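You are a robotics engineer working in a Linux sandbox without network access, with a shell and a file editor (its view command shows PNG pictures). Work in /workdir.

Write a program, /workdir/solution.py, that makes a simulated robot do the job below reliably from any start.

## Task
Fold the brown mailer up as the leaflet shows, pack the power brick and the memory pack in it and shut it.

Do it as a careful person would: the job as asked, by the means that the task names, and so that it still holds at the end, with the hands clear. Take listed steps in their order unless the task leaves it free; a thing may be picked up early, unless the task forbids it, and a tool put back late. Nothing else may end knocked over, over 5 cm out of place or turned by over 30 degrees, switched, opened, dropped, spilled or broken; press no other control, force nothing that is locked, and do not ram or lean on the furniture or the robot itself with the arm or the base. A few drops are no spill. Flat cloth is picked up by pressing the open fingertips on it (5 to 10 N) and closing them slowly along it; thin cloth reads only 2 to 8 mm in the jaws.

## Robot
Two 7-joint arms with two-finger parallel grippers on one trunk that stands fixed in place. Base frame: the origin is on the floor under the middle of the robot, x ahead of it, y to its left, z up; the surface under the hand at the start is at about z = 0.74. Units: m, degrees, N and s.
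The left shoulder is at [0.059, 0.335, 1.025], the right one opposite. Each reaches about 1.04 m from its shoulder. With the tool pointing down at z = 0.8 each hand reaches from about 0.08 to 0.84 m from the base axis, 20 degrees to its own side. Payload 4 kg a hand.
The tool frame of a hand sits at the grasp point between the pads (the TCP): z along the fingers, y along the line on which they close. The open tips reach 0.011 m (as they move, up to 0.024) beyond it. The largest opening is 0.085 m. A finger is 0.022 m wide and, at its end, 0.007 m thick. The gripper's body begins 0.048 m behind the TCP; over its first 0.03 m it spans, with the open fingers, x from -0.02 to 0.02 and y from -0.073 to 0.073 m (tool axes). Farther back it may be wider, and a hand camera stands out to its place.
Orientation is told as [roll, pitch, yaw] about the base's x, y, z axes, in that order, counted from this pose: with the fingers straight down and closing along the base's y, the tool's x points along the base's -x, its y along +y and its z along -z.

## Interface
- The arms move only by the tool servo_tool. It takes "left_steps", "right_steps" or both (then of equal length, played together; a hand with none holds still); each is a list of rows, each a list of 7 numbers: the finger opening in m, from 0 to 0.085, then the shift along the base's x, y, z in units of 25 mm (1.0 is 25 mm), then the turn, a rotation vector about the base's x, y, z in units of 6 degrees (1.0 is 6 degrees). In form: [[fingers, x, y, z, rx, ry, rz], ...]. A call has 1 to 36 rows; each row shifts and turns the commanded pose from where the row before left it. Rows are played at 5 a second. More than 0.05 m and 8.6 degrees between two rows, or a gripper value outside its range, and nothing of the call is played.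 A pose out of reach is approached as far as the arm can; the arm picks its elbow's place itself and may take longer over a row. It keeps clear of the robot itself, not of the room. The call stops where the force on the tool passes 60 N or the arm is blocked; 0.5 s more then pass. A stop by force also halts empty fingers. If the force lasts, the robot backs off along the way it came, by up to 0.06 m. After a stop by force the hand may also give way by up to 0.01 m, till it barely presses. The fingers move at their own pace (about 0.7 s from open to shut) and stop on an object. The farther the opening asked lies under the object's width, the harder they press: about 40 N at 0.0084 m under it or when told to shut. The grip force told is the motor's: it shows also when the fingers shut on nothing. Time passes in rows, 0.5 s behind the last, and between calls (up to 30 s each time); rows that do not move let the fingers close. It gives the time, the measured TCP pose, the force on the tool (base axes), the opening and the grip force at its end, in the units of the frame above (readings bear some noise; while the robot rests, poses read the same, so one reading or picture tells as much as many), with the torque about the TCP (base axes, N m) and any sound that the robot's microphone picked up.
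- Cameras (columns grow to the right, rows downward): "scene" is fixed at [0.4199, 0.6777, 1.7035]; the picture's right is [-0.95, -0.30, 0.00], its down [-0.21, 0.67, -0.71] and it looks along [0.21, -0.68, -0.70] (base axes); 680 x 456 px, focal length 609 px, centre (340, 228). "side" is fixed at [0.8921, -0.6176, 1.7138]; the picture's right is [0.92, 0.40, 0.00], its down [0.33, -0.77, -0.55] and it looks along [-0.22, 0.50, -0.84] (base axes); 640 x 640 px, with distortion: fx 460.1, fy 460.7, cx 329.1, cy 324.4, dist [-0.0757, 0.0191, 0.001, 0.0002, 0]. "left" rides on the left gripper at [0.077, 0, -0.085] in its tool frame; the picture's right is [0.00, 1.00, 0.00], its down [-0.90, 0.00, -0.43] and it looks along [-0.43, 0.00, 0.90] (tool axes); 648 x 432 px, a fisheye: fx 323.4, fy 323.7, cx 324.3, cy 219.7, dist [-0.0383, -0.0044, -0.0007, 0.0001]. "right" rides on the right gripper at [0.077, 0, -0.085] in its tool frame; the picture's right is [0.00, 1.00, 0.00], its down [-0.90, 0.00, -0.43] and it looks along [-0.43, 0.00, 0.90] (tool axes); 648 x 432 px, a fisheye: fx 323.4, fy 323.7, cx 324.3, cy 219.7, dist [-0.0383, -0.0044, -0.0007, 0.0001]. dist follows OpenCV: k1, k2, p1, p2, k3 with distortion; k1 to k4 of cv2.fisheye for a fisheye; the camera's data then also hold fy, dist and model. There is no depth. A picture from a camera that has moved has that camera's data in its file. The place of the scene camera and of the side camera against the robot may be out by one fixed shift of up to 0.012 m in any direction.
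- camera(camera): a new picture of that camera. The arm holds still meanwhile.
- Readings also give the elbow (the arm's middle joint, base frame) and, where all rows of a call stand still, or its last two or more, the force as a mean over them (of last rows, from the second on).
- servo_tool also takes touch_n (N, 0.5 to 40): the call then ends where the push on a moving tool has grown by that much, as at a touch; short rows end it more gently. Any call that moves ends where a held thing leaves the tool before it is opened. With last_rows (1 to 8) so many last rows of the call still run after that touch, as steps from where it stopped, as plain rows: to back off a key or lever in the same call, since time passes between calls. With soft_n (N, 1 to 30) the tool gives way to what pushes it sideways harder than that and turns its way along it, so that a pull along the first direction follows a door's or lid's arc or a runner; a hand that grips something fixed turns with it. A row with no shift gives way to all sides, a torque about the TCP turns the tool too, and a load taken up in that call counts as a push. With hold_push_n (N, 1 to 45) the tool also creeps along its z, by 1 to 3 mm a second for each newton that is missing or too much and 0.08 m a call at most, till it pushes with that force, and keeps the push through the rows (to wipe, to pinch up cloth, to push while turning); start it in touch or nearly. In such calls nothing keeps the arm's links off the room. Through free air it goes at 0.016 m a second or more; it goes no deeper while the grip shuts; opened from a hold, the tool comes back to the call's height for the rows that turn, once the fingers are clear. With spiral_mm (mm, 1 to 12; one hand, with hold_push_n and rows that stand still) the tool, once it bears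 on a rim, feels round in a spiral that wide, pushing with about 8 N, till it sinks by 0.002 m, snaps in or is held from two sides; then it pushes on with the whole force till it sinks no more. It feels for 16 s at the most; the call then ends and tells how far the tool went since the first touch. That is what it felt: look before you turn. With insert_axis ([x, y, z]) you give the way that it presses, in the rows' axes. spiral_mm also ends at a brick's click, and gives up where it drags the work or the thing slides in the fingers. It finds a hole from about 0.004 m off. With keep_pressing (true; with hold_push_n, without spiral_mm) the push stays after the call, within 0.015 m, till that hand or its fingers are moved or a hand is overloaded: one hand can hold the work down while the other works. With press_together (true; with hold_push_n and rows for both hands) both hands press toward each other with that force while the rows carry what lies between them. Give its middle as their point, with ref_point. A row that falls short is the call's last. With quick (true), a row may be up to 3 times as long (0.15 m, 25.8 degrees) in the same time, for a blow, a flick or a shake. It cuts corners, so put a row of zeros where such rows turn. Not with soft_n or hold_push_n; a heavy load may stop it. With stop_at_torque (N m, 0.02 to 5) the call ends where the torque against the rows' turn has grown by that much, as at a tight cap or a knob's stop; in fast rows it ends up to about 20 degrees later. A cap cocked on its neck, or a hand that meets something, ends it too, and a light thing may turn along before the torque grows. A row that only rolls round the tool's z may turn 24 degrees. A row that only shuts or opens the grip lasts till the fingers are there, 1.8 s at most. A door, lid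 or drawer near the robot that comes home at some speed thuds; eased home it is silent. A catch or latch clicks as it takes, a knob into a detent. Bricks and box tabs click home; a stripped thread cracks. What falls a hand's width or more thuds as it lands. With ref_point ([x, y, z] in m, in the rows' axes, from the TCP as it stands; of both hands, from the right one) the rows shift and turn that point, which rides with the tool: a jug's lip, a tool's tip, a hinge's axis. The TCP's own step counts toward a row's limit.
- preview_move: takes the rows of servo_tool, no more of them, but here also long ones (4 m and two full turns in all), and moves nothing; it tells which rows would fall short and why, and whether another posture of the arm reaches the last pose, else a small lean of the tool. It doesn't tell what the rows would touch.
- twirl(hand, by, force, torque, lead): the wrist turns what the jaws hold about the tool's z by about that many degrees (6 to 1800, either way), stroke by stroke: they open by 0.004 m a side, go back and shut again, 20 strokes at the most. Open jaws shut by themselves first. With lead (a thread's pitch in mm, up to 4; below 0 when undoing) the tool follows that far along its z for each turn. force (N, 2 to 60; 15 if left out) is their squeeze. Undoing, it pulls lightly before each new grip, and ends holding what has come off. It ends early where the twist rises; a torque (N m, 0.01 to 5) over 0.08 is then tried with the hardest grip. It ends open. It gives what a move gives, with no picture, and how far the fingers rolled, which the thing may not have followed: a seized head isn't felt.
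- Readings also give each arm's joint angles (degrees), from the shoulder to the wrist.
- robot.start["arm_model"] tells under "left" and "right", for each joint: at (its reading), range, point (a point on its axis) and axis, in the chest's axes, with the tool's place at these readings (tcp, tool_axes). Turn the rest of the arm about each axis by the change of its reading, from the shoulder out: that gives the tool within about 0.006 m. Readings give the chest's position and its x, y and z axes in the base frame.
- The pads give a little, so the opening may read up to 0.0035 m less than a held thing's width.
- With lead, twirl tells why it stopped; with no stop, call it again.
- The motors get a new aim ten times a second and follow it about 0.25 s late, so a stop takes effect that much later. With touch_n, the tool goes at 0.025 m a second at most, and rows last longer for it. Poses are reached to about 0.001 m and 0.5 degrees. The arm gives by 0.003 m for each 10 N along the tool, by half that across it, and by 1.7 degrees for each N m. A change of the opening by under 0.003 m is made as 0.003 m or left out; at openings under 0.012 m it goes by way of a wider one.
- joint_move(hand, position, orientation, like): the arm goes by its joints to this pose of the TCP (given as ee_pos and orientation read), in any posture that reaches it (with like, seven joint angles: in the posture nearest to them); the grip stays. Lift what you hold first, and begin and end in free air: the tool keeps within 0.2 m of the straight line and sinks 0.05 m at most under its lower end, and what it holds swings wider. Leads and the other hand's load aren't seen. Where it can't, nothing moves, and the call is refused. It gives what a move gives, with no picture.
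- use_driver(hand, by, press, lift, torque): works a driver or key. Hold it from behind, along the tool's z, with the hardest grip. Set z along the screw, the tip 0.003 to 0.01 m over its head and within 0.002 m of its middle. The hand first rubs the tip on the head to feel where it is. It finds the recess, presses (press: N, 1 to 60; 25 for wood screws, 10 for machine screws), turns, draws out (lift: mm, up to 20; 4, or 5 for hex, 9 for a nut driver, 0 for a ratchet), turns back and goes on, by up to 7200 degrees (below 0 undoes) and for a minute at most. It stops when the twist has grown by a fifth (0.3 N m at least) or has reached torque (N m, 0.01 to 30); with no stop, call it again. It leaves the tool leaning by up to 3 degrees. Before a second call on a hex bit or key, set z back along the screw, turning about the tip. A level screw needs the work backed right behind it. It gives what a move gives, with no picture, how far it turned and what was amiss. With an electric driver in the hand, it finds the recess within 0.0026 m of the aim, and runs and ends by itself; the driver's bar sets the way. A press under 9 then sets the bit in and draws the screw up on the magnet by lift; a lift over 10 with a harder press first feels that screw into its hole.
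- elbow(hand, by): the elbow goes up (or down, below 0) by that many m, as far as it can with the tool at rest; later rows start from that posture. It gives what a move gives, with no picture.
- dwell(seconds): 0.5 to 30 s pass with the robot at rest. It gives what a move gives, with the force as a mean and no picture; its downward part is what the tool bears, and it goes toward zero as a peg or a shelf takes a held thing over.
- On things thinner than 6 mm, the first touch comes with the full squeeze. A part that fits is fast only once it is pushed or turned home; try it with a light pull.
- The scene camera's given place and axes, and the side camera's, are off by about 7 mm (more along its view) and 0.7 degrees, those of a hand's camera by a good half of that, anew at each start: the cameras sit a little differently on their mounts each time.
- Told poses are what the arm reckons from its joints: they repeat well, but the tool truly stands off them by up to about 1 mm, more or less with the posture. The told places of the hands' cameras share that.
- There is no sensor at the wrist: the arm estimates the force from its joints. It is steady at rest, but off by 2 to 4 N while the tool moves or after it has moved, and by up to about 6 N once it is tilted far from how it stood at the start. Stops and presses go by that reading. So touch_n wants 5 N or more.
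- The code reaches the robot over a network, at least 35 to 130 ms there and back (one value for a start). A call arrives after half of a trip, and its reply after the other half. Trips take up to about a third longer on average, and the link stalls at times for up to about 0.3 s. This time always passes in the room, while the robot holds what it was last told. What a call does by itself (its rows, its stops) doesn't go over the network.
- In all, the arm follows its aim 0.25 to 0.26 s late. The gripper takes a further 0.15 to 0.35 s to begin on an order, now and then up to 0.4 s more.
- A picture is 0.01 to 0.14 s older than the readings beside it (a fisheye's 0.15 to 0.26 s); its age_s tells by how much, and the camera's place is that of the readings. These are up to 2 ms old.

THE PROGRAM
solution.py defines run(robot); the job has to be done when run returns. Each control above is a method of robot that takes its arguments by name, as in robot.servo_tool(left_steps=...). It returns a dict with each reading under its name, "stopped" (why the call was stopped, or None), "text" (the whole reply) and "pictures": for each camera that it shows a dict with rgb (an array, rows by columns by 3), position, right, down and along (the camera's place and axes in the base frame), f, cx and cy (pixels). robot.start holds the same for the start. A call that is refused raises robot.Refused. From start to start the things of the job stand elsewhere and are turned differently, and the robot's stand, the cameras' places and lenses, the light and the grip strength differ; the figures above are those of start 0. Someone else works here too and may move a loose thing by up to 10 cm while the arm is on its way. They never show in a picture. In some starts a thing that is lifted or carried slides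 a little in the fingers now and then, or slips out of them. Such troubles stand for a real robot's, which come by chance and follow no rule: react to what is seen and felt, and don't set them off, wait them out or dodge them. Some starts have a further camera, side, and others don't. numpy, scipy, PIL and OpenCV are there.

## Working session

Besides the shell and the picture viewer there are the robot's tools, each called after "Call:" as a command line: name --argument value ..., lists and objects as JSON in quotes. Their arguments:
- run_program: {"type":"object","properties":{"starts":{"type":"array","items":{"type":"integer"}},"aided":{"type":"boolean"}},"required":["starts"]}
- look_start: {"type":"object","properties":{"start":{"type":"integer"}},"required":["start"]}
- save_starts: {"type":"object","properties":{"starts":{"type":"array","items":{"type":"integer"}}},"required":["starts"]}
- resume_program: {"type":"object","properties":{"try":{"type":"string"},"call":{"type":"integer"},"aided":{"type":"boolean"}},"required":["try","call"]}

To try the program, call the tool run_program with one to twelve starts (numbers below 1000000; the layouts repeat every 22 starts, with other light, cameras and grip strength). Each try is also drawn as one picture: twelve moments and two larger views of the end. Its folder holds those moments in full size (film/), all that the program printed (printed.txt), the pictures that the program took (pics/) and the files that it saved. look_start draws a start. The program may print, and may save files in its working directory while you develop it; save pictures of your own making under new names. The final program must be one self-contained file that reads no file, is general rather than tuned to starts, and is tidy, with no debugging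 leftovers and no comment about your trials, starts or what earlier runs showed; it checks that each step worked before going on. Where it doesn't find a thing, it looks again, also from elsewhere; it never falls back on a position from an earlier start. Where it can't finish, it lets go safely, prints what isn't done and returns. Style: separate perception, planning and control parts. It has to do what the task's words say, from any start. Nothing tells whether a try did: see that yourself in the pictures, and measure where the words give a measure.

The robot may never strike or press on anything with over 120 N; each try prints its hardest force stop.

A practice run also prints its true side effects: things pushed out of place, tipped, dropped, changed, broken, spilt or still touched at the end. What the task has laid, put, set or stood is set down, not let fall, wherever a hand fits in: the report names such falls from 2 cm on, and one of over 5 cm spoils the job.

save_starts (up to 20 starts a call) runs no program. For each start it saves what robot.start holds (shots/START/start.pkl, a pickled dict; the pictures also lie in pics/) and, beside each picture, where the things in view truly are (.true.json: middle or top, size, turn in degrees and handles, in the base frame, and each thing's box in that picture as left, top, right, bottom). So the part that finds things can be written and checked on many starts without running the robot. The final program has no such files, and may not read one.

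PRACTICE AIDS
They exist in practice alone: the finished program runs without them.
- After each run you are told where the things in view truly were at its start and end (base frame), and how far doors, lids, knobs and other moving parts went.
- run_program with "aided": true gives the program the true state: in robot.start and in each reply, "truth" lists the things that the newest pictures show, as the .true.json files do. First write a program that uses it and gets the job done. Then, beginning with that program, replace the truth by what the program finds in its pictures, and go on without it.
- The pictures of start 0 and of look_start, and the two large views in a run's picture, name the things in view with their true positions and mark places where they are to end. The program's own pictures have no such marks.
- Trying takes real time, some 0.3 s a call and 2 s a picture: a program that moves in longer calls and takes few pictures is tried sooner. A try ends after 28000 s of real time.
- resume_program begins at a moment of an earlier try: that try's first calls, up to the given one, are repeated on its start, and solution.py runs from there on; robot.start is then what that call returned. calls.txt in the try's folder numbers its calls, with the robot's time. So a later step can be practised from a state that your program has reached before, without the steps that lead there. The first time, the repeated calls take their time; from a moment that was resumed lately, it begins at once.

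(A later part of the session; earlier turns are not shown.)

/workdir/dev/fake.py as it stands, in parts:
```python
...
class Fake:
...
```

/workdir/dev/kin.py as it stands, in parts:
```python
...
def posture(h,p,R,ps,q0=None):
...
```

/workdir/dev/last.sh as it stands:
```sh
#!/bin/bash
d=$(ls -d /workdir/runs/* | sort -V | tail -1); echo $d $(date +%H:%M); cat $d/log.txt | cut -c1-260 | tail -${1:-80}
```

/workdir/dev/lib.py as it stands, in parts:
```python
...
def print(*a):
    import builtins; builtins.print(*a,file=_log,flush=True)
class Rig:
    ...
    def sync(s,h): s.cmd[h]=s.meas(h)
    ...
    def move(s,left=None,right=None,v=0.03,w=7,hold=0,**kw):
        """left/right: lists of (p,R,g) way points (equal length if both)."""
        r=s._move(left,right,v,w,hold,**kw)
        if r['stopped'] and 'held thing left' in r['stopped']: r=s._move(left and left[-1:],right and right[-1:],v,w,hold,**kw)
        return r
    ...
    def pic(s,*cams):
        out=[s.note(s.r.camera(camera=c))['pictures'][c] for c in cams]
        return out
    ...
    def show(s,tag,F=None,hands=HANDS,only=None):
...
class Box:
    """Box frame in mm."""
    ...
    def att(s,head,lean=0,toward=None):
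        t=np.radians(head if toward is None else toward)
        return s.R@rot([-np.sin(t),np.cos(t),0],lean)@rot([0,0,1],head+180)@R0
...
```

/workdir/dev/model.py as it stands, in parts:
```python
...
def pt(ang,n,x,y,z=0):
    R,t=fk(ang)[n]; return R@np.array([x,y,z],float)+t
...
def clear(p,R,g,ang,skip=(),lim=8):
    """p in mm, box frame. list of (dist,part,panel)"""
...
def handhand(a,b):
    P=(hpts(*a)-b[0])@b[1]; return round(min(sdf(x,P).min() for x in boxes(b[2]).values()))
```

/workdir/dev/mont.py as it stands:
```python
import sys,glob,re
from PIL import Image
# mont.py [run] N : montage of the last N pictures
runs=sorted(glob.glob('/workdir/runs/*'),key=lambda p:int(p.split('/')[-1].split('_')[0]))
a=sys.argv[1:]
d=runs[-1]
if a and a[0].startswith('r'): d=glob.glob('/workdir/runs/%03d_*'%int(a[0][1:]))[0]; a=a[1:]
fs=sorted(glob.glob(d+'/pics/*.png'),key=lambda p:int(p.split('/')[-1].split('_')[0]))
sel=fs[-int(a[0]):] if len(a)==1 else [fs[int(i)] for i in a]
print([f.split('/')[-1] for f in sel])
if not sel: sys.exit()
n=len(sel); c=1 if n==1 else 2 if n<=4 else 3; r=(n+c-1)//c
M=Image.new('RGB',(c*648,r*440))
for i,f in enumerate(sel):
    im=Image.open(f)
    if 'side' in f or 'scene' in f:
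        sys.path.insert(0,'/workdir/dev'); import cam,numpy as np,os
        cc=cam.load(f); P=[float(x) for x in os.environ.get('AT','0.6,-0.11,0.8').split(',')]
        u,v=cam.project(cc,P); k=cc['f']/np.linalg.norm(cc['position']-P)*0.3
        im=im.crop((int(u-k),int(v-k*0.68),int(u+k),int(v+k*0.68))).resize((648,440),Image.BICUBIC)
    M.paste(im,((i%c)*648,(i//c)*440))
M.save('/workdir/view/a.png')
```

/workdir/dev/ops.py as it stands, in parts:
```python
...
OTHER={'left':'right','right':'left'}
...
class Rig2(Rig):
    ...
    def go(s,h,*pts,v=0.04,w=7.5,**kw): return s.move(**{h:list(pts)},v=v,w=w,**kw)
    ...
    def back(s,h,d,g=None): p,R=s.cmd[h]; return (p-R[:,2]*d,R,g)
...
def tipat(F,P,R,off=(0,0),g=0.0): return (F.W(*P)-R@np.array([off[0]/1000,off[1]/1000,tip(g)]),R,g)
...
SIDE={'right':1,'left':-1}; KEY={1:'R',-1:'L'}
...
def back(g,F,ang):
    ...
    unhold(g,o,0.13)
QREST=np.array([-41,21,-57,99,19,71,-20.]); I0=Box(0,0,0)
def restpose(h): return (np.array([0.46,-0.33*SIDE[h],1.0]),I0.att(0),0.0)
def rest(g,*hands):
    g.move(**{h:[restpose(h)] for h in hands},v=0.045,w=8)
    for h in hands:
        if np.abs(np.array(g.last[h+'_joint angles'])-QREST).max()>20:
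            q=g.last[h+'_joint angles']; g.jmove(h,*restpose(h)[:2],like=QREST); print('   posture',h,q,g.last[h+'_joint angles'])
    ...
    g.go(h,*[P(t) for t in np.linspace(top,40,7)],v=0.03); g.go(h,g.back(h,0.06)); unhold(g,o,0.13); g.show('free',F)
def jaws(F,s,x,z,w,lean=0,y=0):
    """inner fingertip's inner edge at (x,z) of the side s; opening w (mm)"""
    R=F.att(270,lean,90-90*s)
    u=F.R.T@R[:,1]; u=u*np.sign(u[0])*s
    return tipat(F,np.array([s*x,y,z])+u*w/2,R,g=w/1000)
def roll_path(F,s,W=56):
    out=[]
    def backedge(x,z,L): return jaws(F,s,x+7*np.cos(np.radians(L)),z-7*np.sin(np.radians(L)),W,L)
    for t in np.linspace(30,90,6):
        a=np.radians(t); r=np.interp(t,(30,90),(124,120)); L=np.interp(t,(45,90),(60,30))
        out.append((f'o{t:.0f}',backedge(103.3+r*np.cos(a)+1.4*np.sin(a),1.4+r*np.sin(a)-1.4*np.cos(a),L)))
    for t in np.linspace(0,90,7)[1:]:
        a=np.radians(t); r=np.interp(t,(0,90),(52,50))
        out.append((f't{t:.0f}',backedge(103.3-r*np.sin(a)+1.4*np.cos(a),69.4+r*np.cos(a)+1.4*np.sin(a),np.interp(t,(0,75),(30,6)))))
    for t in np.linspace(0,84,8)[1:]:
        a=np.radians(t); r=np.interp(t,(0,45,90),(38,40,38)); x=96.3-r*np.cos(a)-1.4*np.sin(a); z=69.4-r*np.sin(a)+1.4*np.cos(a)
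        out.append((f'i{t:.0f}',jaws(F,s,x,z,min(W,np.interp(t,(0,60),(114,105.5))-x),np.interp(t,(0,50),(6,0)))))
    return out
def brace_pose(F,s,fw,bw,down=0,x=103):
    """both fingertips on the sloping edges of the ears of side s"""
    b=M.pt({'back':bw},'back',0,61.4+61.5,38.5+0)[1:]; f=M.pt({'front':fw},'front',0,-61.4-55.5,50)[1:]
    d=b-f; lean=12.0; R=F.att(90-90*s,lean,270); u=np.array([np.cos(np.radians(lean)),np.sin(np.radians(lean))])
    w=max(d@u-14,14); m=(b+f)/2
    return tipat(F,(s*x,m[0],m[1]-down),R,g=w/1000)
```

View /workdir/view/a.png

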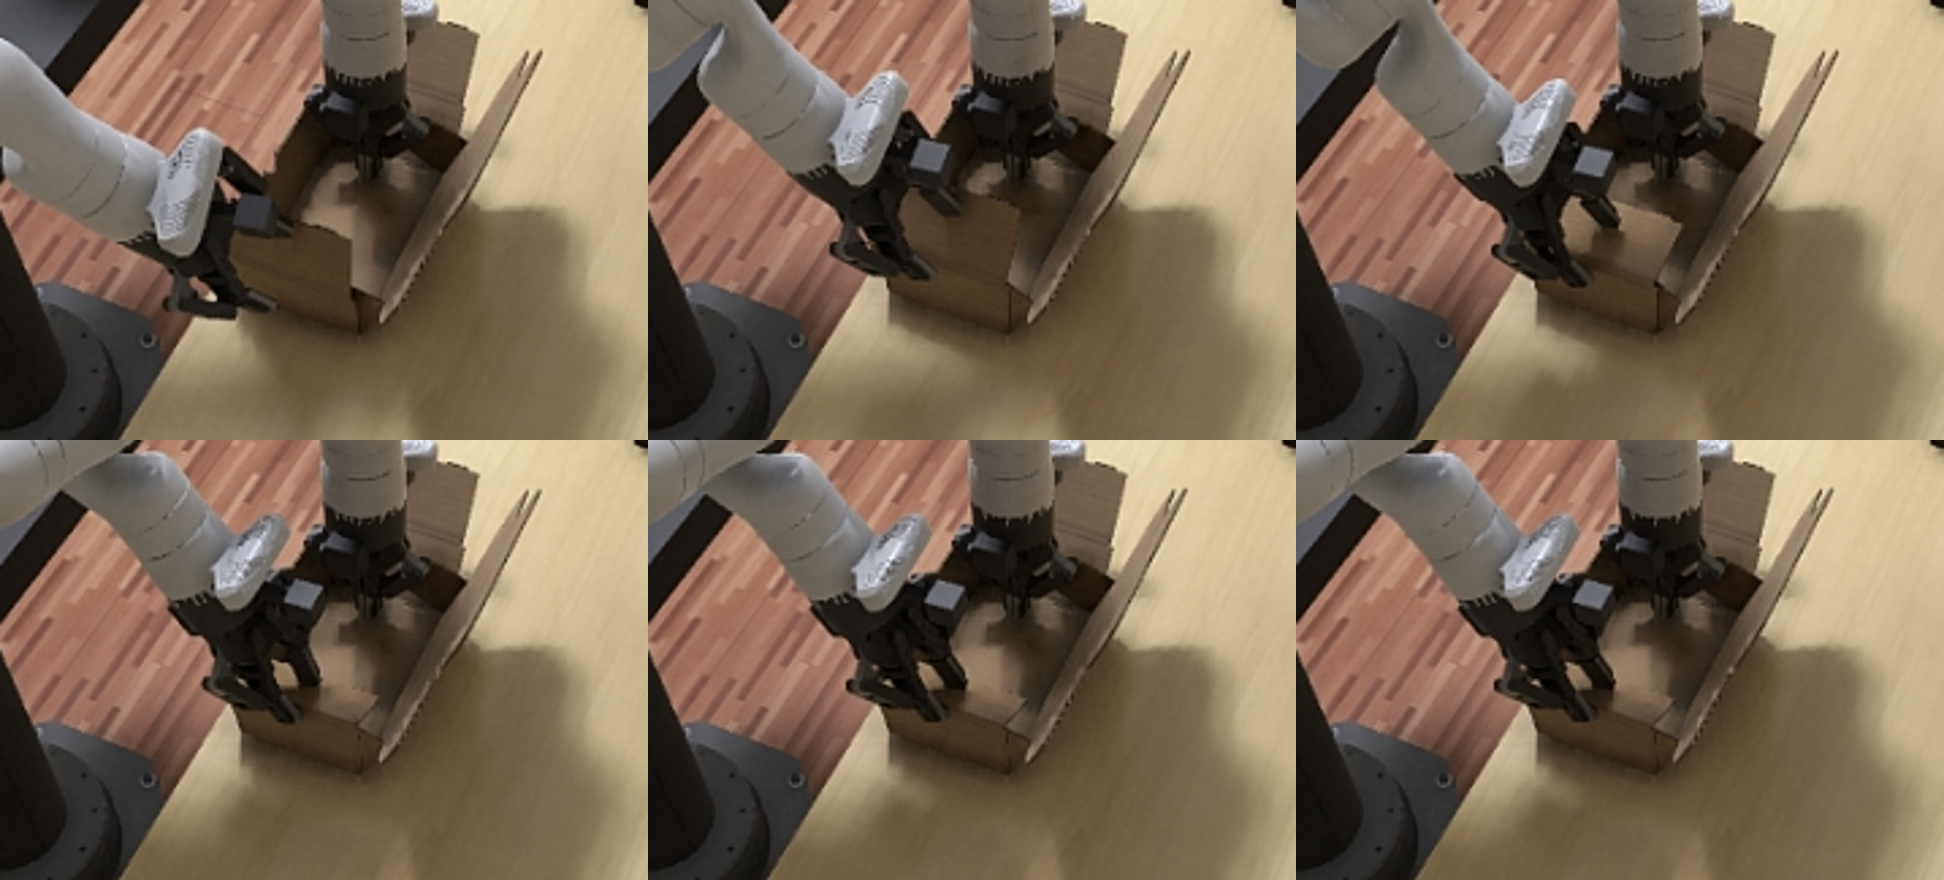

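```bash
cd /workdir; python - <<'E'
import re
s=open('dev/ops.py').read()
s=s.replace("def jaws(F,s,x,z,w,lean=0,y=0):","def jaws(F,s,x,z,w,lean=0,y=-8):")
s=s.replace("for t in np.linspace(30,90,6):","for t in np.linspace(40,90,6):")
s=s.replace("lean=12.0; R=F.att(90-90*s,lean,270)","lean=15.0; R=F.att(90-90*s,lean,270)")
open('dev/ops.py','w').write(s)
E
cat > /tmp/t.py <<'E'
import sys; sys.path.insert(0,'/workdir/dev')
import ops,lib; from ops import *; from fake import Fake; from builtins import print
import kin
ops.print=lib.print=lambda *a:None
F=Box(0,0,0,0)
def chk(w,ang,skip=(),lim=10): return M.clear(w[0]*1000,w[1],w[2]*1000,ang,skip,lim)
for fw,bw in ((78,68),(82,76),(86,83),(90,90),(92,92)):
    hp=brace_pose(F,-1,fw,bw); print(fw,bw,np.round(hp[0]*1000),round(hp[2]*1000),chk(hp,{'front':fw,'back':bw,'bearL':87,'fearL':87,'outerL':45}))
for n,w in roll_path(F,1):
    t=float(n[1:]); ang={'front':90,'back':90,'bearR':90,'fearR':90,'bearL':90,'fearL':90,'outerL':45,'outerR':t if n[0]=='o' else 90,'topR':{'o':0,'t':t,'i':90}[n[0]],'innerR':t if n[0]=='i' else 0}
    print(n,np.round(w[0]*1000),round(w[2]*1000),chk(w,ang),M.handhand((w[0]*1000,w[1],w[2]*1000),(hp[0]*1000,hp[1],hp[2]*1000)))
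F=Box(0.55,0.04,-90)
for ps in (-40,-20,0,20):
  q=np.degrees(kin.posture('right',*restpose('right')[:2],ps,np.radians([1,15,2,98,-1,67,1]))); print(ps,np.round(q))
  r=Fake(q=q); g=Rig2(r); g.go('left',brace_pose(F,-1,90,90)); g.go('right',*[w for n,w in roll_path(F,1)]); print(g.last['right_joint angles'],g.last['left_joint angles'])
E
python /tmp/t.py
```

```text
78 68 [-103.    7.   88.] 58 [(-4, 'pad', 'fearL'), (3, 'pad', 'bearL')]
82 76 [-103.    4.   88.] 44 [(-3, 'pad', 'fearL'), (2, 'pad', 'bearL')]
86 83 [-103.    2.   86.] 32 [(-3, 'pad', 'fearL'), (1, 'pad', 'bearL')]
90 90 [-103.   -1.   83.] 21 [(-1, 'pad', 'fearL'), (0, 'pad', 'bearL')]
92 92 [-103.   -1.   82.] 17 [(-1, 'pad', 'bearL'), (-1, 'pad', 'fearL'), (6, 'knuck', 'lid'), (6, 'knuck', 'wingL')]
o40 [233.  -8.  59.] 56 [(0, 'pad', 'innerR')] 259
o50 [219.  -8.  76.] 56 [(1, 'pad', 'innerR')] 240
o60 [203.  -8.  92.] 56 [(1, 'pad', 'innerR')] 220
o70 [185.  -8. 105.] 56 [(1, 'pad', 'innerR')] 199
o80 [166.  -8. 115.] 56 [(0, 'pad', 'innerR')] 177
o90 [145.  -8. 121.] 56 [(0, 'pad', 'innerR')] 150
t15 [131.  -8. 123.] 56 [(0, 'pad', 'innerR')] 131
t30 [119.  -8. 121.] 56 [(0, 'pad', 'innerR')] 113
t45 [107.  -8. 116.] 56 [(0, 'pad', 'innerR')] 96
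t60 [ 98.  -8. 109.] 56 [(1, 'pad', 'innerR')] 83
t75 [ 92.  -8. 100.] 56 [(1, 'pad', 'innerR')] 74
t90 [90. -8. 87.] 56 [(0, 'pad', 'innerR')] 73
i12 [87. -8. 81.] 54 [(0, 'pad', 'innerR'), (8, 'pad', 'outerR'), (8, 'pad', 'topR')] 69
i24 [86. -8. 74.] 51 [(0, 'pad', 'innerR'), (6, 'pad', 'outerR'), (7, 'pad', 'topR'), (9, 'pad', 'bearR'), (9, 'pad', 'fearR')] 68
i36 [87. -8. 69.] 45 [(0, 'pad', 'innerR'), (4, 'pad', 'outerR'), (5, 'pad', 'topR'), (7, 'pad', 'bearR'), (7, 'pad', 'fearR')] 68
i48 [88. -8. 63.] 39 [(0, 'pad', 'innerR'), (3, 'pad', 'outerR'), (3, 'pad', 'topR'), (6, 'pad', 'bearR'), (6, 'pad', 'fearR')] 70
i60 [90. -8. 60.] 30 [(0, 'pad', 'innerR'), (1, 'pad', 'outerR'), (1, 'pad', 'topR'), (4, 'pad', 'bearR'), (4, 'pad', 'fearR')] 74
i72 [94. -8. 57.] 23 [(0, 'pad', 'innerR'), (1, 'pad', 'outerR'), (1, 'pad', 'topR'), (4, 'pad', 'bearR'), (4, 'pad', 'fearR')] 79
i84 [98. -8. 56.] 15 [(0, 'pad', 'innerR'), (1, 'dist', 'outerR'), (1, 'dist', 'topR'), (4, 'pad', 'bearR'), (4, 'pad', 'fearR')] 84
-40 [-47.  33. -75.  96.  33.  77. -33.]
  ## right err 0 margin 11(j2) q6 69 post 0.34 arm 0.21 y 0.67 [ -7  76 -90  81  75  86 105] 
[np.float64(-3.2), np.float64(78.6), np.float64(-85.3), np.float64(80.4), np.float64(78.0), np.float64(87.3), np.float64(103.5)] [np.float64(7.1), np.float64(39.5), np.float64(-26.1), np.float64(103.2), np.float64(43.9), np.float64(33.9), np.float64(-151.6)]
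-20 [-35.  22. -49.  96.  17.  70. -17.]
  ## right err 0 margin 21(j2) q6 54 post 0.34 arm 0.21 y 0.67 [ -5  66 -74  82  61  73 111] 
[np.float64(-1.2), np.float64(68.4), np.float64(-68.8), np.float64(80.5), np.float64(64.3), np.float64(74.3), np.float64(108.4)] [np.float64(18.5), np.float64(36.8), np.float64(-8.8), np.float64(103.7), np.float64(24.8), np.float64(28.3), np.float64(-135.7)]
0 [ 1. 15.  2. 98. -1. 67.  1.]
  ## right err 0 margin 4(j7) q6 41 post 0.34 arm 0.21 y 0.67 [  2  53 -48  82  38  59 124] 
[np.float64(7.1), np.float64(56.2), np.float64(-43.3), np.float64(80.9), np.float64(41.5), np.float64(59.4), np.float64(121.1)] [np.float64(38.2), np.float64(37.2), np.float64(20.5), np.float64(104.5), np.float64(-14.2), np.float64(26.8), np.float64(-101.1)]
20 [ 39.  20.  53.  99. -17.  70.  18.]
  ## right err 0 margin 1(j7) q6 41 post 0.31 arm 0.21 y 0.66 [  3  52 -47  82  36  58 126] 
[np.float64(7.7), np.float64(55.7), np.float64(-41.7), np.float64(80.9), np.float64(40.0), np.float64(58.7), np.float64(122.0)] [np.float64(61.0), np.float64(49.0), np.float64(59.8), np.float64(105.4), np.float64(-58.6), np.float64(43.5), np.float64(-64.0)]
```

```bash
cd /workdir; sed -i 's/^QREST=np.array(\[-41,21,-57,99,19,71,-20.\])/QREST=np.array([-18,17,-24,97,7,68,-8.])/' dev/ops.py; grep -n "^QREST" dev/ops.py
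cat > solution.py <<'E'
import sys; sys.path.insert(0,'/workdir/dev')
from ops import *
from lib import print
def run(robot):
    g=Rig2(robot); g.g['right']=g.g['left']=0.0; F=Box(0.551,0.039,-90); h='right'; o='left'; s=1
    g.strict=False
    rest(g,'left','right'); g.show('rest',F)
    p,R,w=brace_pose(F,-s,78,68,-8)
    g.go(o,(p+[0,0,0.1],R,w),(p,R,w),hold=1); g.sync(o); g.show('pre',F,[o]); g.pic('side')
    for fw,bw in ((78,68),(80,72),(82,76),(84,80),(86,84),(88,87),(90,90),(92,92)):
        g.go(o,brace_pose(F,-s,fw,bw),v=0.004,hold=2); g.show(f'b{bw}',F,[o])
    g.pic('side')
    for d in (2,4,6):
        g.go(o,brace_pose(F,-s,92,92,d),v=0.004,hold=2); g.show(f'd{d}',F,[o])
    g.pic('side')
E
```

```text
119:QREST=np.array([-18,17,-24,97,7,68,-8.]); I0=Box(0,0,0)
```

Call:
resume_program --try "032_start0" --call 130 --aided true

```text
start 0: the program ran to its end; ended at 388 s after 18 calls; force stops 0; side effects: mailer left back ear is still touched; mailer left front ear is still touched; picture: runs/035_start0/film.png
truly, at the start (base frame, m): brown mailer middle [0.594, -0.115, 0.741], turned -87.0 degrees; power brick middle [0.768, 0.203, 0.752], turned 158.0 degrees; brown mailer inside top [0.598, -0.114, 0.743], turned -87.0 degrees; memory pack middle [0.815, -0.488, 0.749], turned 138.0 degrees; brown mailer right inner wall middle [0.604, -0.326, 0.741], turned to 0.0 degrees (shut 90.0, open 0.0); brown mailer right wall top middle [0.602, -0.289, 0.741], turned to 0.0 degrees (shut 90.0, open 0.0); brown mailer right front ear middle [0.506, -0.246, 0.741], turned to -0.0 degrees (shut 90.0, open 0.0); brown mailer right outer wall middle [0.6, -0.252, 0.741], turned to 0.0 degrees (shut 90.0, open 0.0); brown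 mailer right back ear middle [0.694, -0.238, 0.741], turned to 0.0 degrees (shut 90.0, open 0.0); brown mailer front wall middle [0.499, -0.119, 0.741], turned to 0.0 degrees (shut 90.0, open 0.0); brown mailer right lid wing middle [0.789, -0.223, 0.741], turned to 0.0 degrees (shut 90.0, open 0.0)
truly, at the end (base frame, m): brown mailer middle [0.551, 0.039, 0.741], turned -90.0 degrees; power brick middle [0.761, 0.471, 0.752], turned -180.0 degrees; brown mailer inside top [0.555, 0.039, 0.743], turned -90.0 degrees; memory pack middle [0.815, -0.488, 0.749], turned 138.0 degrees; brown mailer left back ear middle [0.588, 0.141, 0.777], turned to 86.3 degrees (shut 90.0, open 0.0); brown mailer left front ear middle [0.511, 0.141, 0.778], turned to 85.1 degrees (shut 90.0, open 0.0); brown mailer left wall top middle [0.55, 0.193, 0.792], turned to 1.3 degrees (shut 90.0, open 0.0); brown mailer left outer wall middle [0.55, 0.166, 0.766], turned to 45.2 degrees (shut 90.0, open 0.0); brown mailer left inner wall middle [0.55, 0.218, 0.819], turned to 1.3 degrees (shut 90.0, open 0.0); brown mailer left lid wing middle [0.626, 0.157, 0.869], turned to 1.0 degrees (shut 90.0, open 0.0); brown mailer back wall middle [0.616, 0.039, 0.775], turned to 83.4 degrees (shut 90.0, open 0.0); brown mailer front wall middle [0.484, 0.039, 0.775], turned to 81.4 degrees (shut 90.0, open 0.0); brown mailer lid middle [0.627, 0.039, 0.869], turned to 0.0 degrees (shut 90.0, open 0.0); brown mailer tuck flap middle [0.637, 0.04, 0.958], turned to 1.2 degrees (shut 90.0, open 0.0); brown mailer right back ear middle [0.589, -0.063, 0.777], turned to 85.8 degrees (shut 90.0, open 0.0); brown mailer right front ear middle [0.512, -0.063, 0.778], turned to 86.5 degrees (shut 90.0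, open 0.0)
truly, parts that move: brown mailer right inner wall turns from 90 (shut) to 0 (open) degrees: 0 at the start, 0 to 1.3 on the way, 1.3 at the end; brown mailer right wall top turns from 90 (shut) to 0 (open) degrees: 0 at the start, 0 to 1.2 on the way, 1.2 at the end; brown mailer right front ear turns from 90 (shut) to 0 (open) degrees: -0 at the start, -0 to 86.5 on the way, 86.5 at the end; brown mailer right outer wall turns from 90 (shut) to 0 (open) degrees: 0 at the start, 0 to 45.2 on the way, 45.2 at the end; brown mailer right back ear turns from 90 (shut) to 0 (open) degrees: 0 at the start, 0 to 85.8 on the way, 85.8 at the end; brown mailer front wall turns from 90 (shut) to 0 (open) degrees: 0 at the start, 0 to 82.6 on the way, 81.4 at the end; brown mailer right lid wing turns from 90 (shut) to 0 (open) degrees: 0 at the start, 0 to 0 on the way, 0 at the end; brown mailer left inner wall turns from 90 (shut) to 0 (open) degrees: 1.4 at the start, 1.3 to 1.4 on the way, 1.3 at the end
```

```bash
cd /workdir; dev/last.sh; AT=0.55,0.08,0.8 python dev/mont.py 3
```

```text
/workdir/runs/035_start0 02:22
   posture left [51.5, 30.1, 78.9, 99.1, -30.3, 76.6, 33.7] [-17.0, 17.0, -22.1, 96.6, 6.8, 68.1, -6.9]
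   posture right [52.0, 30.4, 79.6, 99.2, -30.6, 76.6, 33.7] [-16.9, 16.7, -21.9, 96.8, 6.8, 67.8, -6.8]
[3] 370s rest: L(-290.8,-91.2,260.1) f(2,-1,-0) g0 R(369.8,-90.6,260.4) f(-0,-1,-2) g0 M(0,0,1;-90,0) FW=78 LBE=87 LFE=86 LOW=46 RFE=86 ROW=45
[4] 374s pre: L(-103.0,7.8,96.6) f(3,0,1) g58 M(0,0,1;-90,0) BW=68 FW=78 LBE=87 LFE=86 LOW=46 RBE=86 RFE=86
[6] 376s b68: L(-102.4,7.4,88.8) f(2,1,4) g58 M(0,0,1;-90,0) BW=68 FW=80 LBE=87 LFE=86 LOW=46 RBE=86 RFE=86
[7] 377s b72: L(-102.9,5.3,88.9) f(1,2,3) g51 M(-0,-1,2;-90,0) BW=68 FW=82 LBE=87 LFE=85 LOW=46 RBE=86 RFE=86
[8] 378s b76: L(-102.9,4.1,88.0) f(1,1,2) g44 M(-0,-1,1;-89,0) BW=68 FW=82 LBE=87 LFE=85 LOW=45 RBE=86 RFE=86
[9] 379s b80: L(-102.5,2.1,87.5) f(1,1,2) g38 M(-0,-2,1;-89,0) BW=68 FW=83 LBE=87 LFE=85 LOW=45 RBE=86 RFE=86
[10] 380s b84: L(-102.1,1.1,86.4) f(1,1,2) g31 M(-0,-2,1;-89,0) BW=70 FW=82 LBE=87 LFE=85 LOW=45 RBE=86 RFE=86
[11] 382s b87: L(-102.4,0.1,85.3) f(1,1,3) g25 M(-0,-1,1;-89,0) BW=74 FW=79 LBE=86 LFE=85 LOW=45 RBE=86 RFE=86
[12] 383s b90: L(-102.0,0.0,84.0) f(1,1,3) g20 M(-0,-1,1;-90,0) BW=77 FW=78 LBE=86 LFE=85 LOW=45 RBE=86 RFE=86
[13] 384s b92: L(-102.3,-0.4,82.9) f(1,2,4) g17 M(0,0,1;-90,0) BW=79 FW=78 LBE=86 LFE=85 LOW=45 RBE=86 RFE=86
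[15] 385s d2: L(-102.3,-0.4,82.7) f(1,1,7) g17 M(0,0,1;-90,0) BW=79 FW=78 LBE=86 LFE=85 LOW=45 RBE=86 RFE=86
[16] 387s d4: L(-102.1,0.2,81.6) f(1,1,8) g17 M(0,0,1;-90,0) BW=81 FW=80 LBE=86 LFE=85 LOW=45 RBE=86 RFE=86
[17] 388s d6: L(-102.0,0.4,79.6) f(1,1,7) g17 M(0,0,1;-90,0) BW=83 FW=81 LBE=86 LFE=85 LOW=45 RBE=86 RFE=86
['176_side.png', '185_side.png', '189_side.png']
```

View /workdir/view/a.png

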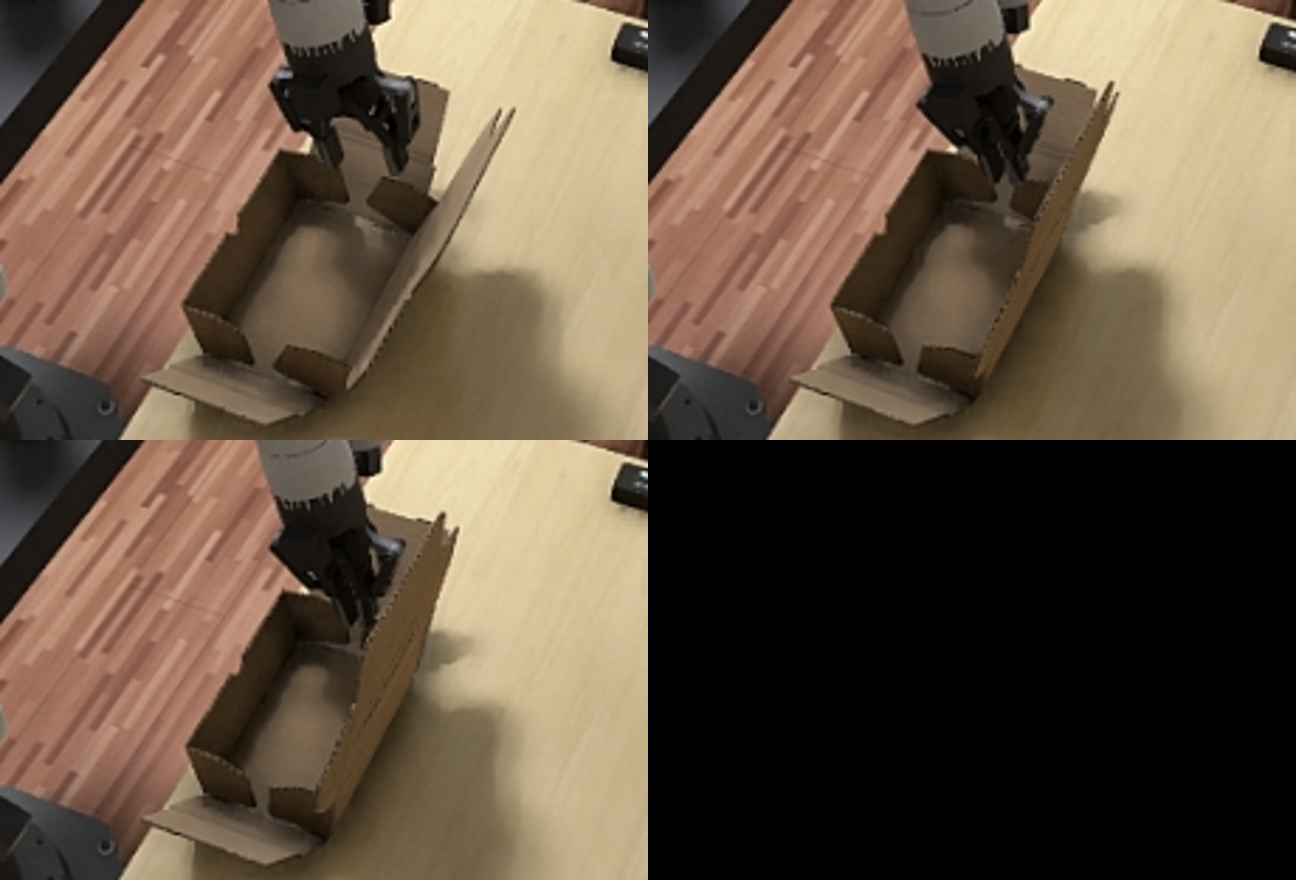

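```bash
cd /workdir; cat >> dev/ops.py <<'E'
def ear_corner(a): return M.pt({'back':a},'back',0,61.4+51.1,58.2)[1:]
def span(F,s,yb,zb,yf,lean=15.0,x=98):
    """outer edge of the back fingertip at (yb,zb), inner edge of the front one at yf"""
    R=F.att(90-90*s,lean,270); u=np.array([np.cos(np.radians(lean)),np.sin(np.radians(lean))])
    w=min(85,(yb-yf)/u[0]-7); b=np.array([yf+(w+7)*u[0],zb]); m=b-u*(w/2+7)
    return tipat(F,(s*x,m[0],m[1]),R,g=w/1000)
def nudge_back(g,F,h,bw):
    s=SIDE[h]; R=F.att(90-90*s,15,270)
    P=lambda a,d=0: tipat(F,(s*102,ear_corner(a)[0]+2,ear_corner(a)[1]+d),R)
    g.go(h,P(bw,90),P(bw,10),hold=1); g.sync(h)
    g.go(h,*[P(a,-2) for a in np.linspace(bw,92,6)],v=0.006,hold=2); g.show('nudged',F,[h]); g.go(h,P(92,20),P(80,50),v=0.02)
def brace(g,F,h,bw=76):
    s=SIDE[h]
    g.go(h,span(F,s,20,110,-84),span(F,s,20,80,-84),hold=1); g.sync(h)
    g.go(h,span(F,s,40,78,-61.5),v=0.008,hold=1); g.show('front up',F,[h])
    for a in np.linspace(bw,90,4):
        y,z=ear_corner(a); g.go(h,span(F,s,y+9,z+np.interp(a,(76,90),(0,-1)),-61.5),v=0.004,hold=2); g.show(f'b{a:.0f}',F,[h])
    for d in (3,6,9): g.go(h,span(F,s,y+9,z-d,-61.5),v=0.004,hold=2); g.show(f'd{d}',F,[h])
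E
cat > solution.py <<'E'
import sys; sys.path.insert(0,'/workdir/dev')
from ops import *
from lib import print
def run(robot):
    g=Rig2(robot); g.g['right']=g.g['left']=0.0; F=Box(0.551,0.039,-90); h='right'; o='left'; s=1
    g.strict=False
    nudge_back(g,F,o,68); g.show('free',F,[o])
    brace(g,F,o); g.pic('side')
E
cat runs/035_start0/calls.txt | tail -22 | cut -c1-150
```

```text
127 348.7 s servo_tool
128 350.5 s servo_tool
129 354.1 s servo_tool
130 357.7 s servo_tool
131 359.2 s servo_tool
132 364.6 s joint_move
133 369.9 s joint_move
134 373.9 s servo_tool
135 374.0 s camera
136 375.6 s servo_tool
137 376.8 s servo_tool
138 378.0 s servo_tool
139 379.2 s servo_tool
140 380.5 s servo_tool
141 381.6 s servo_tool
142 382.9 s servo_tool
143 384.1 s servo_tool
144 384.1 s camera
145 385.4 s servo_tool
146 386.6 s servo_tool
147 387.8 s servo_tool
148 387.9 s camera
```

Call:
resume_program --try "035_start0" --call 133 --aided true

```text
start 0: the program ran to its end; ended at 392 s after 13 calls; force stops 0; side effects: mailer front is still touched; mailer left front ear is still touched; picture: runs/036_start0/film.png
truly, at the start (base frame, m): brown mailer middle [0.594, -0.115, 0.741], turned -87.0 degrees; power brick middle [0.768, 0.203, 0.752], turned 158.0 degrees; brown mailer inside top [0.598, -0.114, 0.743], turned -87.0 degrees; memory pack middle [0.815, -0.488, 0.749], turned 138.0 degrees; brown mailer right inner wall middle [0.604, -0.326, 0.741], turned to 0.0 degrees (shut 90.0, open 0.0); brown mailer right wall top middle [0.602, -0.289, 0.741], turned to 0.0 degrees (shut 90.0, open 0.0); brown mailer right front ear middle [0.506, -0.246, 0.741], turned to -0.0 degrees (shut 90.0, open 0.0); brown mailer right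 outer wall middle [0.6, -0.252, 0.741], turned to 0.0 degrees (shut 90.0, open 0.0); brown mailer right back ear middle [0.694, -0.238, 0.741], turned to 0.0 degrees (shut 90.0, open 0.0); brown mailer front wall middle [0.499, -0.119, 0.741], turned to 0.0 degrees (shut 90.0, open 0.0); brown mailer right lid wing middle [0.789, -0.223, 0.741], turned to 0.0 degrees (shut 90.0, open 0.0)
truly, at the end (base frame, m): brown mailer middle [0.56, 0.038, 0.741], turned -91.0 degrees; power brick middle [0.761, 0.471, 0.752], turned -180.0 degrees; brown mailer inside top [0.564, 0.038, 0.743], turned -91.0 degrees; memory pack middle [0.815, -0.488, 0.749], turned 138.0 degrees; brown mailer left front ear middle [0.529, 0.139, 0.773], turned to 88.2 degrees (shut 90.0, open 0.0); brown mailer left outer wall middle [0.562, 0.166, 0.765], turned to 43.2 degrees (shut 90.0, open 0.0); brown mailer left wall top middle [0.562, 0.193, 0.791], turned to 1.3 degrees (shut 90.0, open 0.0); brown mailer left back ear middle [0.605, 0.139, 0.78], turned to 86.6 degrees (shut 90.0, open 0.0); brown mailer left inner wall middle [0.562, 0.219, 0.817], turned to 1.3 degrees (shut 90.0, open 0.0); brown mailer front wall middle [0.499, 0.039, 0.775], turned to 92.2 degrees (shut 90.0, open 0.0); brown mailer back wall middle [0.63, 0.037, 0.774], turned to 74.6 degrees (shut 90.0, open 0.0); brown mailer left lid wing middle [0.656, 0.154, 0.866], turned to 1.0 degrees (shut 90.0, open 0.0); brown mailer lid middle [0.655, 0.037, 0.865], turned to 0.2 degrees (shut 90.0, open 0.0); brown mailer right front ear middle [0.526, -0.062, 0.773], turned to 88.3 degrees (shut 90.0, open 0.0); brown mailer right back ear middle [0.602, -0.064, 0.78], turned to 86.0 degrees (shut 90.0, open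 0.0); brown mailer right outer wall middle [0.558, -0.09, 0.766], turned to 45.0 degrees (shut 90.0, open 0.0)
truly, parts that move: brown mailer right inner wall turns from 90 (shut) to 0 (open) degrees: 0 at the start, 0 to 1.3 on the way, 1.3 at the end; brown mailer right wall top turns from 90 (shut) to 0 (open) degrees: 0 at the start, 0 to 1.2 on the way, 1.2 at the end; brown mailer right front ear turns from 90 (shut) to 0 (open) degrees: -0 at the start, -0 to 88.3 on the way, 88.3 at the end; brown mailer right outer wall turns from 90 (shut) to 0 (open) degrees: 0 at the start, 0 to 45.2 on the way, 45 at the end; brown mailer right back ear turns from 90 (shut) to 0 (open) degrees: 0 at the start, 0 to 87.2 on the way, 86 at the end; brown mailer front wall turns from 90 (shut) to 0 (open) degrees: 0 at the start, 0 to 92.2 on the way, 92.2 at the end; brown mailer right lid wing turns from 90 (shut) to 0 (open) degrees: 0 at the start, 0 to 0 on the way, 0 at the end; brown mailer left inner wall turns from 90 (shut) to 0 (open) degrees: 1.4 at the start, 1.3 to 1.4 on the way, 1.3 at the end
```

```bash
cd /workdir; dev/last.sh; AT=0.55,0.08,0.8 python dev/mont.py 1
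```

```text
/workdir/runs/036_start0 02:27
[2] 377s nudged: L(-102.1,-2.5,74.0) f(1,1,5) g0 M(0,1,1;-90,0) BW=91 FW=78 LBE=87 LFE=86 LOW=43 RBE=87 RFE=86
[3] 379s free: L(-102.0,8.8,136.3) f(1,-1,-2) g0 M(0,1,1;-90,0) BW=76 FW=78 LBE=87 LFE=86 LOW=43 RBE=86 RFE=86
[5] 382s front up: L(-97.6,-21.7,81.0) f(0,-4,14) g84 M(0,1,2;-90,0) BW=76 FW=92 LBE=87 LFE=88 LOW=43 RBE=86 RFE=88
[6] 384s b76: L(-97.4,-26.4,76.4) f(-3,-11,31) g83 M(0,1,1;-90,0) BW=76 FW=92 LBE=87 LFE=88 LOW=43 RBE=86 RFE=88
[7] 385s b81: L(-97.4,-27.9,65.5) f(2,-5,15) g79 M(1,7,1;-91,0) BW=75 FW=92 LBE=87 LFE=88 LOW=43 RBE=86 RFE=88 ROW=45
[8] 387s b85: L(-97.5,-29.1,60.2) f(2,-1,6) g78 M(1,8,1;-91,0) BW=75 FW=92 LBE=87 LFE=88 LOW=43 RBE=86 RFE=88 ROW=45
[9] 388s b90: L(-97.6,-30.3,59.1) f(2,-0,8) g74 M(1,9,1;-91,0) BW=75 FW=92 LBE=87 LFE=88 LOW=43 RBE=86 RFE=88 ROW=45
[10] 390s d3: L(-97.6,-30.1,58.7) f(2,-2,10) g75 M(1,9,1;-91,0) BW=75 FW=92 LBE=87 LFE=88 LOW=43 RBE=86 RFE=88 ROW=45
[11] 391s d6: L(-97.5,-29.9,57.8) f(0,-2,14) g75 M(1,9,1;-91,0) BW=75 FW=92 LBE=87 LFE=88 LOW=43 RBE=86 RFE=88 ROW=45
[12] 392s d9: L(-97.5,-29.7,56.9) f(1,-2,18) g76 M(1,9,1;-91,0) BW=75 FW=92 LBE=87 LFE=88 LOW=43 RBE=86 RFE=88 ROW=45
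['187_side.png']
```

View /workdir/view/a.png

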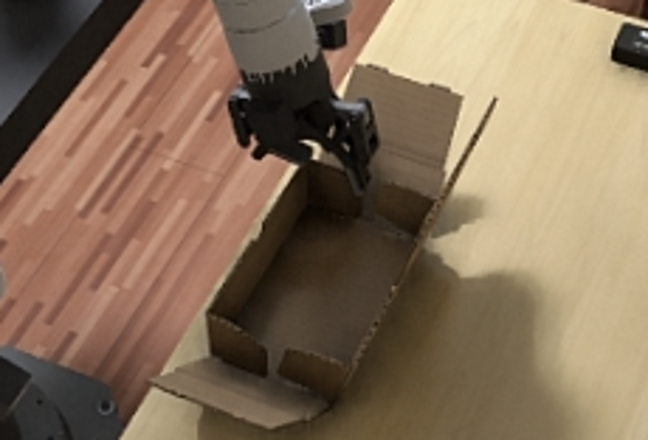

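```bash
cd /workdir; cat runs/036_start0/joints.jsonl | python -c "
import sys,json
for l in sys.stdin:
    d=json.loads(l); print(d['t'],d['left_ee_pos'],d['left_orientation'])"; ls runs/036_start0/film
```

```text
373.7 [0.5729, 0.1414, 0.8441] [15.2, -0.1, -90.4]
377.3 [0.5485, 0.1411, 0.814] [15.3, -0.2, -89.9]
378.9 [0.5598, 0.141, 0.8763] [15.2, -0.2, -89.9]
380.3 [0.5036, 0.1368, 0.8206] [14.7, 0.3, -89.8]
381.9 [0.5293, 0.1366, 0.821] [15.0, -0.2, -89.8]
383.8 [0.5246, 0.1364, 0.8164] [14.1, -0.3, -90.0]
385.0 [0.5231, 0.1364, 0.8055] [14.9, -0.6, -90.0]
386.8 [0.5219, 0.1365, 0.8002] [15.3, -0.1, -90.2]
388.5 [0.5207, 0.1366, 0.7991] [15.8, -0.3, -89.8]
389.7 [0.5209, 0.1366, 0.7987] [16.0, -0.4, -89.8]
390.9 [0.5211, 0.1365, 0.7978] [16.4, -0.4, -89.7]
392.1 [0.5213, 0.1365, 0.7969] [16.8, -0.5, -89.7]
00_354s.png
01_354s.png
02_354s.png
03_374s.png
04_374s.png
05_374s.png
06_374s.png
07_374s.png
08_374s.png
09_392s.png
10_392s.png
11_392s.png
```

```bash
cd /workdir; python - <<'E'
s=open('dev/ops.py').read()
i=s.index("def brace(g,F,h,bw=76):")
s=s[:i]+'''def brace(g,F,h,bw=76):
    s=SIDE[h]
    g.go(h,span(F,s,20,125,-84),hold=4); g.go(h,span(F,s,20,80,-84),hold=1); g.sync(h)
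    g.go(h,span(F,s,40,78,-62.5),v=0.008,hold=1); g.show('front up',F,[h])
    for a in np.linspace(bw,91,4):
        y,z=ear_corner(a); g.go(h,span(F,s,y+6,z+np.interp(a,(76,90),(1.5,-1)),-62.5),v=0.004,hold=2); g.show(f'b{a:.0f}',F,[h])
    for d in (4,7): g.go(h,span(F,s,y+6,z-d,-62.5),v=0.004,hold=2); g.show(f'd{d}',F,[h])
'''
open('dev/ops.py','w').write(s)
E
cat > solution.py <<'E'
import sys; sys.path.insert(0,'/workdir/dev')
from ops import *
from lib import print
def run(robot):
    g=Rig2(robot); g.g['right']=g.g['left']=0.0; F=Box(0.552,0.039,-90); h='right'; o='left'; s=1
    g.strict=False
    brace(g,F,o); g.pic('side')
E
cat runs/036_start0/calls.txt | tail -15 | cut -c1-150
```

```text
132 364.6 s joint_move
133 369.9 s joint_move
134 373.7 s servo_tool
135 377.3 s servo_tool
136 378.9 s servo_tool
137 380.3 s servo_tool
138 381.9 s servo_tool
139 383.8 s servo_tool
140 385.0 s servo_tool
141 386.8 s servo_tool
142 388.5 s servo_tool
143 389.7 s servo_tool
144 390.9 s servo_tool
145 392.1 s servo_tool
146 392.2 s camera
```

Call:
resume_program --try "036_start0" --call 136 --aided true

```text
start 0: the program ran to its end; ended at 391 s after 10 calls; force stops 0; side effects: none; picture: runs/037_start0/film.png
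truly, at the start (base frame, m): brown mailer middle [0.594, -0.115, 0.741], turned -87.0 degrees; power brick middle [0.768, 0.203, 0.752], turned 158.0 degrees; brown mailer inside top [0.598, -0.114, 0.743], turned -87.0 degrees; memory pack middle [0.815, -0.488, 0.749], turned 138.0 degrees; brown mailer right inner wall middle [0.604, -0.326, 0.741], turned to 0.0 degrees (shut 90.0, open 0.0); brown mailer right wall top middle [0.602, -0.289, 0.741], turned to 0.0 degrees (shut 90.0, open 0.0); brown mailer right front ear middle [0.506, -0.246, 0.741], turned to -0.0 degrees (shut 90.0, open 0.0); brown mailer right outer wall middle [0.6, -0.252, 0.741], turned to 0.0 degrees (shut 90.0, open 0.0); brown mailer right back ear middle [0.694, -0.238, 0.741], turned to 0.0 degrees (shut 90.0, open 0.0); brown mailer front wall middle [0.499, -0.119, 0.741], turned to 0.0 degrees (shut 90.0, open 0.0); brown mailer right lid wing middle [0.789, -0.223, 0.741], turned to 0.0 degrees (shut 90.0, open 0.0)
truly, at the end (base frame, m): brown mailer middle [0.559, 0.038, 0.741], turned -92.0 degrees; power brick middle [0.761, 0.471, 0.752], turned -180.0 degrees; brown mailer inside top [0.563, 0.038, 0.743], turned -92.0 degrees; memory pack middle [0.815, -0.488, 0.749], turned 138.0 degrees; brown mailer left front ear middle [0.522, 0.142, 0.779], turned to 85.9 degrees (shut 90.0, open 0.0); brown mailer left outer wall middle [0.565, 0.166, 0.765], turned to 43.2 degrees (shut 90.0, open 0.0); brown mailer left wall top middle [0.566, 0.193, 0.791], turned to 1.2 degrees (shut 90.0, open 0.0); brown mailer left back ear middle [0.607, 0.138, 0.78], turned to 86.6 degrees (shut 90.0, open 0.0); brown mailer left inner wall middle [0.567, 0.219, 0.817], turned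 to 1.3 degrees (shut 90.0, open 0.0); brown mailer front wall middle [0.491, 0.041, 0.775], turned to 78.3 degrees (shut 90.0, open 0.0); brown mailer back wall middle [0.629, 0.035, 0.775], turned to 75.2 degrees (shut 90.0, open 0.0); brown mailer left lid wing middle [0.658, 0.151, 0.866], turned to 1.0 degrees (shut 90.0, open 0.0); brown mailer lid middle [0.653, 0.034, 0.865], turned to 0.2 degrees (shut 90.0, open 0.0); brown mailer right front ear middle [0.514, -0.062, 0.779], turned to 86.5 degrees (shut 90.0, open 0.0); brown mailer right back ear middle [0.598, -0.066, 0.78], turned to 86.0 degrees (shut 90.0, open 0.0); brown mailer right outer wall middle [0.554, -0.089, 0.766], turned to 44.8 degrees (shut 90.0, open 0.0)
truly, parts that move: brown mailer right inner wall turns from 90 (shut) to 0 (open) degrees: 0 at the start, 0 to 1.3 on the way, 1.3 at the end; brown mailer right wall top turns from 90 (shut) to 0 (open) degrees: 0 at the start, 0 to 1.2 on the way, 1.2 at the end; brown mailer right front ear turns from 90 (shut) to 0 (open) degrees: -0 at the start, -0 to 86.5 on the way, 86.5 at the end; brown mailer right outer wall turns from 90 (shut) to 0 (open) degrees: 0 at the start, 0 to 45.2 on the way, 44.8 at the end; brown mailer right back ear turns from 90 (shut) to 0 (open) degrees: 0 at the start, 0 to 87.2 on the way, 86 at the end; brown mailer front wall turns from 90 (shut) to 0 (open) degrees: 0 at the start, 0 to 78.5 on the way, 78.3 at the end; brown mailer right lid wing turns from 90 (shut) to 0 (open) degrees: 0 at the start, 0 to 0 on the way, 0 at the end; brown mailer left inner wall turns from 90 (shut) to 0 (open) degrees: 1.4 at the start, 1.3 to 1.4 on the way, 1.3 at the end
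```

```bash
cd /workdir; dev/last.sh; AT=0.55,0.08,0.8 python dev/mont.py 1
```

```text
/workdir/runs/037_start0 02:29
[3] 383s front up: L(-98.1,-24.6,75.0) f(0,-1,1) g85 M(1,7,1;-92,0) BW=75 FW=78 LBE=87 LFE=86 LOW=43 RBE=86 RFE=86
[4] 385s b76: L(-97.5,-26.2,66.1) f(1,-1,2) g82 M(1,7,1;-92,0) BW=75 FW=78 LBE=87 LFE=86 LOW=43 RBE=86 RFE=86 ROW=45
[5] 386s b81: L(-97.4,-29.3,64.1) f(2,0,0) g76 M(1,7,1;-92,0) BW=75 FW=78 LBE=87 LFE=86 LOW=43 RBE=86 RFE=86 ROW=45
[6] 388s b86: L(-98.3,-32.3,60.3) f(2,0,1) g71 M(1,7,1;-92,0) BW=75 FW=78 LBE=87 LFE=86 LOW=43 RBE=86 RFE=86 ROW=45
[7] 389s b91: L(-97.9,-34.9,56.9) f(1,-0,2) g66 M(1,7,1;-92,0) BW=75 FW=78 LBE=87 LFE=86 LOW=43 RBE=86 RFE=86 ROW=45
[8] 390s d4: L(-97.9,-35.2,53.8) f(0,-0,2) g66 M(1,7,1;-92,0) BW=75 FW=78 LBE=87 LFE=86 LOW=43 RBE=86 RFE=86 ROW=45
[9] 391s d7: L(-97.8,-35.2,50.7) f(1,-1,2) g66 M(1,7,1;-92,0) BW=75 FW=78 LBE=87 LFE=86 LOW=43 RBE=86 RFE=86 ROW=45
['188_side.png']
```

```bash
cd /workdir; python - <<'E'
s=open('dev/ops.py').read()
i=s.index("def nudge_back(g,F,h,bw):")
s=s[:i]+'''def brace(g,F,h,bw):
    """h is the bracing hand"""
    s=SIDE[h]; o=OTHER[h]; R=F.att(90+90*s,15,270)
    P=lambda a,d=0: tipat(F,(-s*102,ear_corner(a)[0]+1,ear_corner(a)[1]+d),R)
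    B=lambda dy,z: span(F,s,10+dy,z,-61.5+dy)
    g.move(**{o:[P(bw,90),P(bw,10)],h:[B(-22,150),B(-22,110)]},v=0.04,hold=1); g.sync(h); g.sync(o)
    g.go(o,*[P(a,-2) for a in np.linspace(bw,92,6)],P(92,-8),v=0.006,hold=2); g.show('nudged',F)
    g.go(h,B(-22,72),hold=1); g.sync(h)
    g.go(h,B(0,70),B(0,45),v=0.006,hold=2); g.show('braced',F)
    g.go(o,P(92,20),P(92,90),v=0.02); g.show('alone',F)
def roll(g,F,h):
    s=SIDE[h]; P=roll_path(F,s); p,R,w=P[0][1]
    g.go(h,(p+F.R@[s*0.03,0,0.08],R,w),(p+F.R@[s*0.015,0,0],R,w),hold=1); g.sync(h)
    for n,w in P:
        r=g.go(h,w,v=0.008,hold=1); g.show(n,F,[h])
        if n in('t90','i48','i84'): g.pic('side')
        if r['stopped']: return
    g.go(h,(None,None,0.0),hold=4); g.show('shut',F); g.pic('side')
    g.go(h,(None,None,0.03),hold=4); g.go(h,g.back(h,0.08)); g.show('open',F); g.pic('side')
'''
open('dev/ops.py','w').write(s)
E
cat > solution.py <<'E'
import sys; sys.path.insert(0,'/workdir/dev')
from ops import *
from lib import print
def run(robot):
    g=Rig2(robot); g.g['right']=g.g['left']=0.0; F=Box(0.551,0.039,-90); h='right'; o='left'; s=1
    g.strict=False
    brace(g,F,o,68); g.pic('side'); roll(g,F,h)
E
```

```text
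(no output)
```

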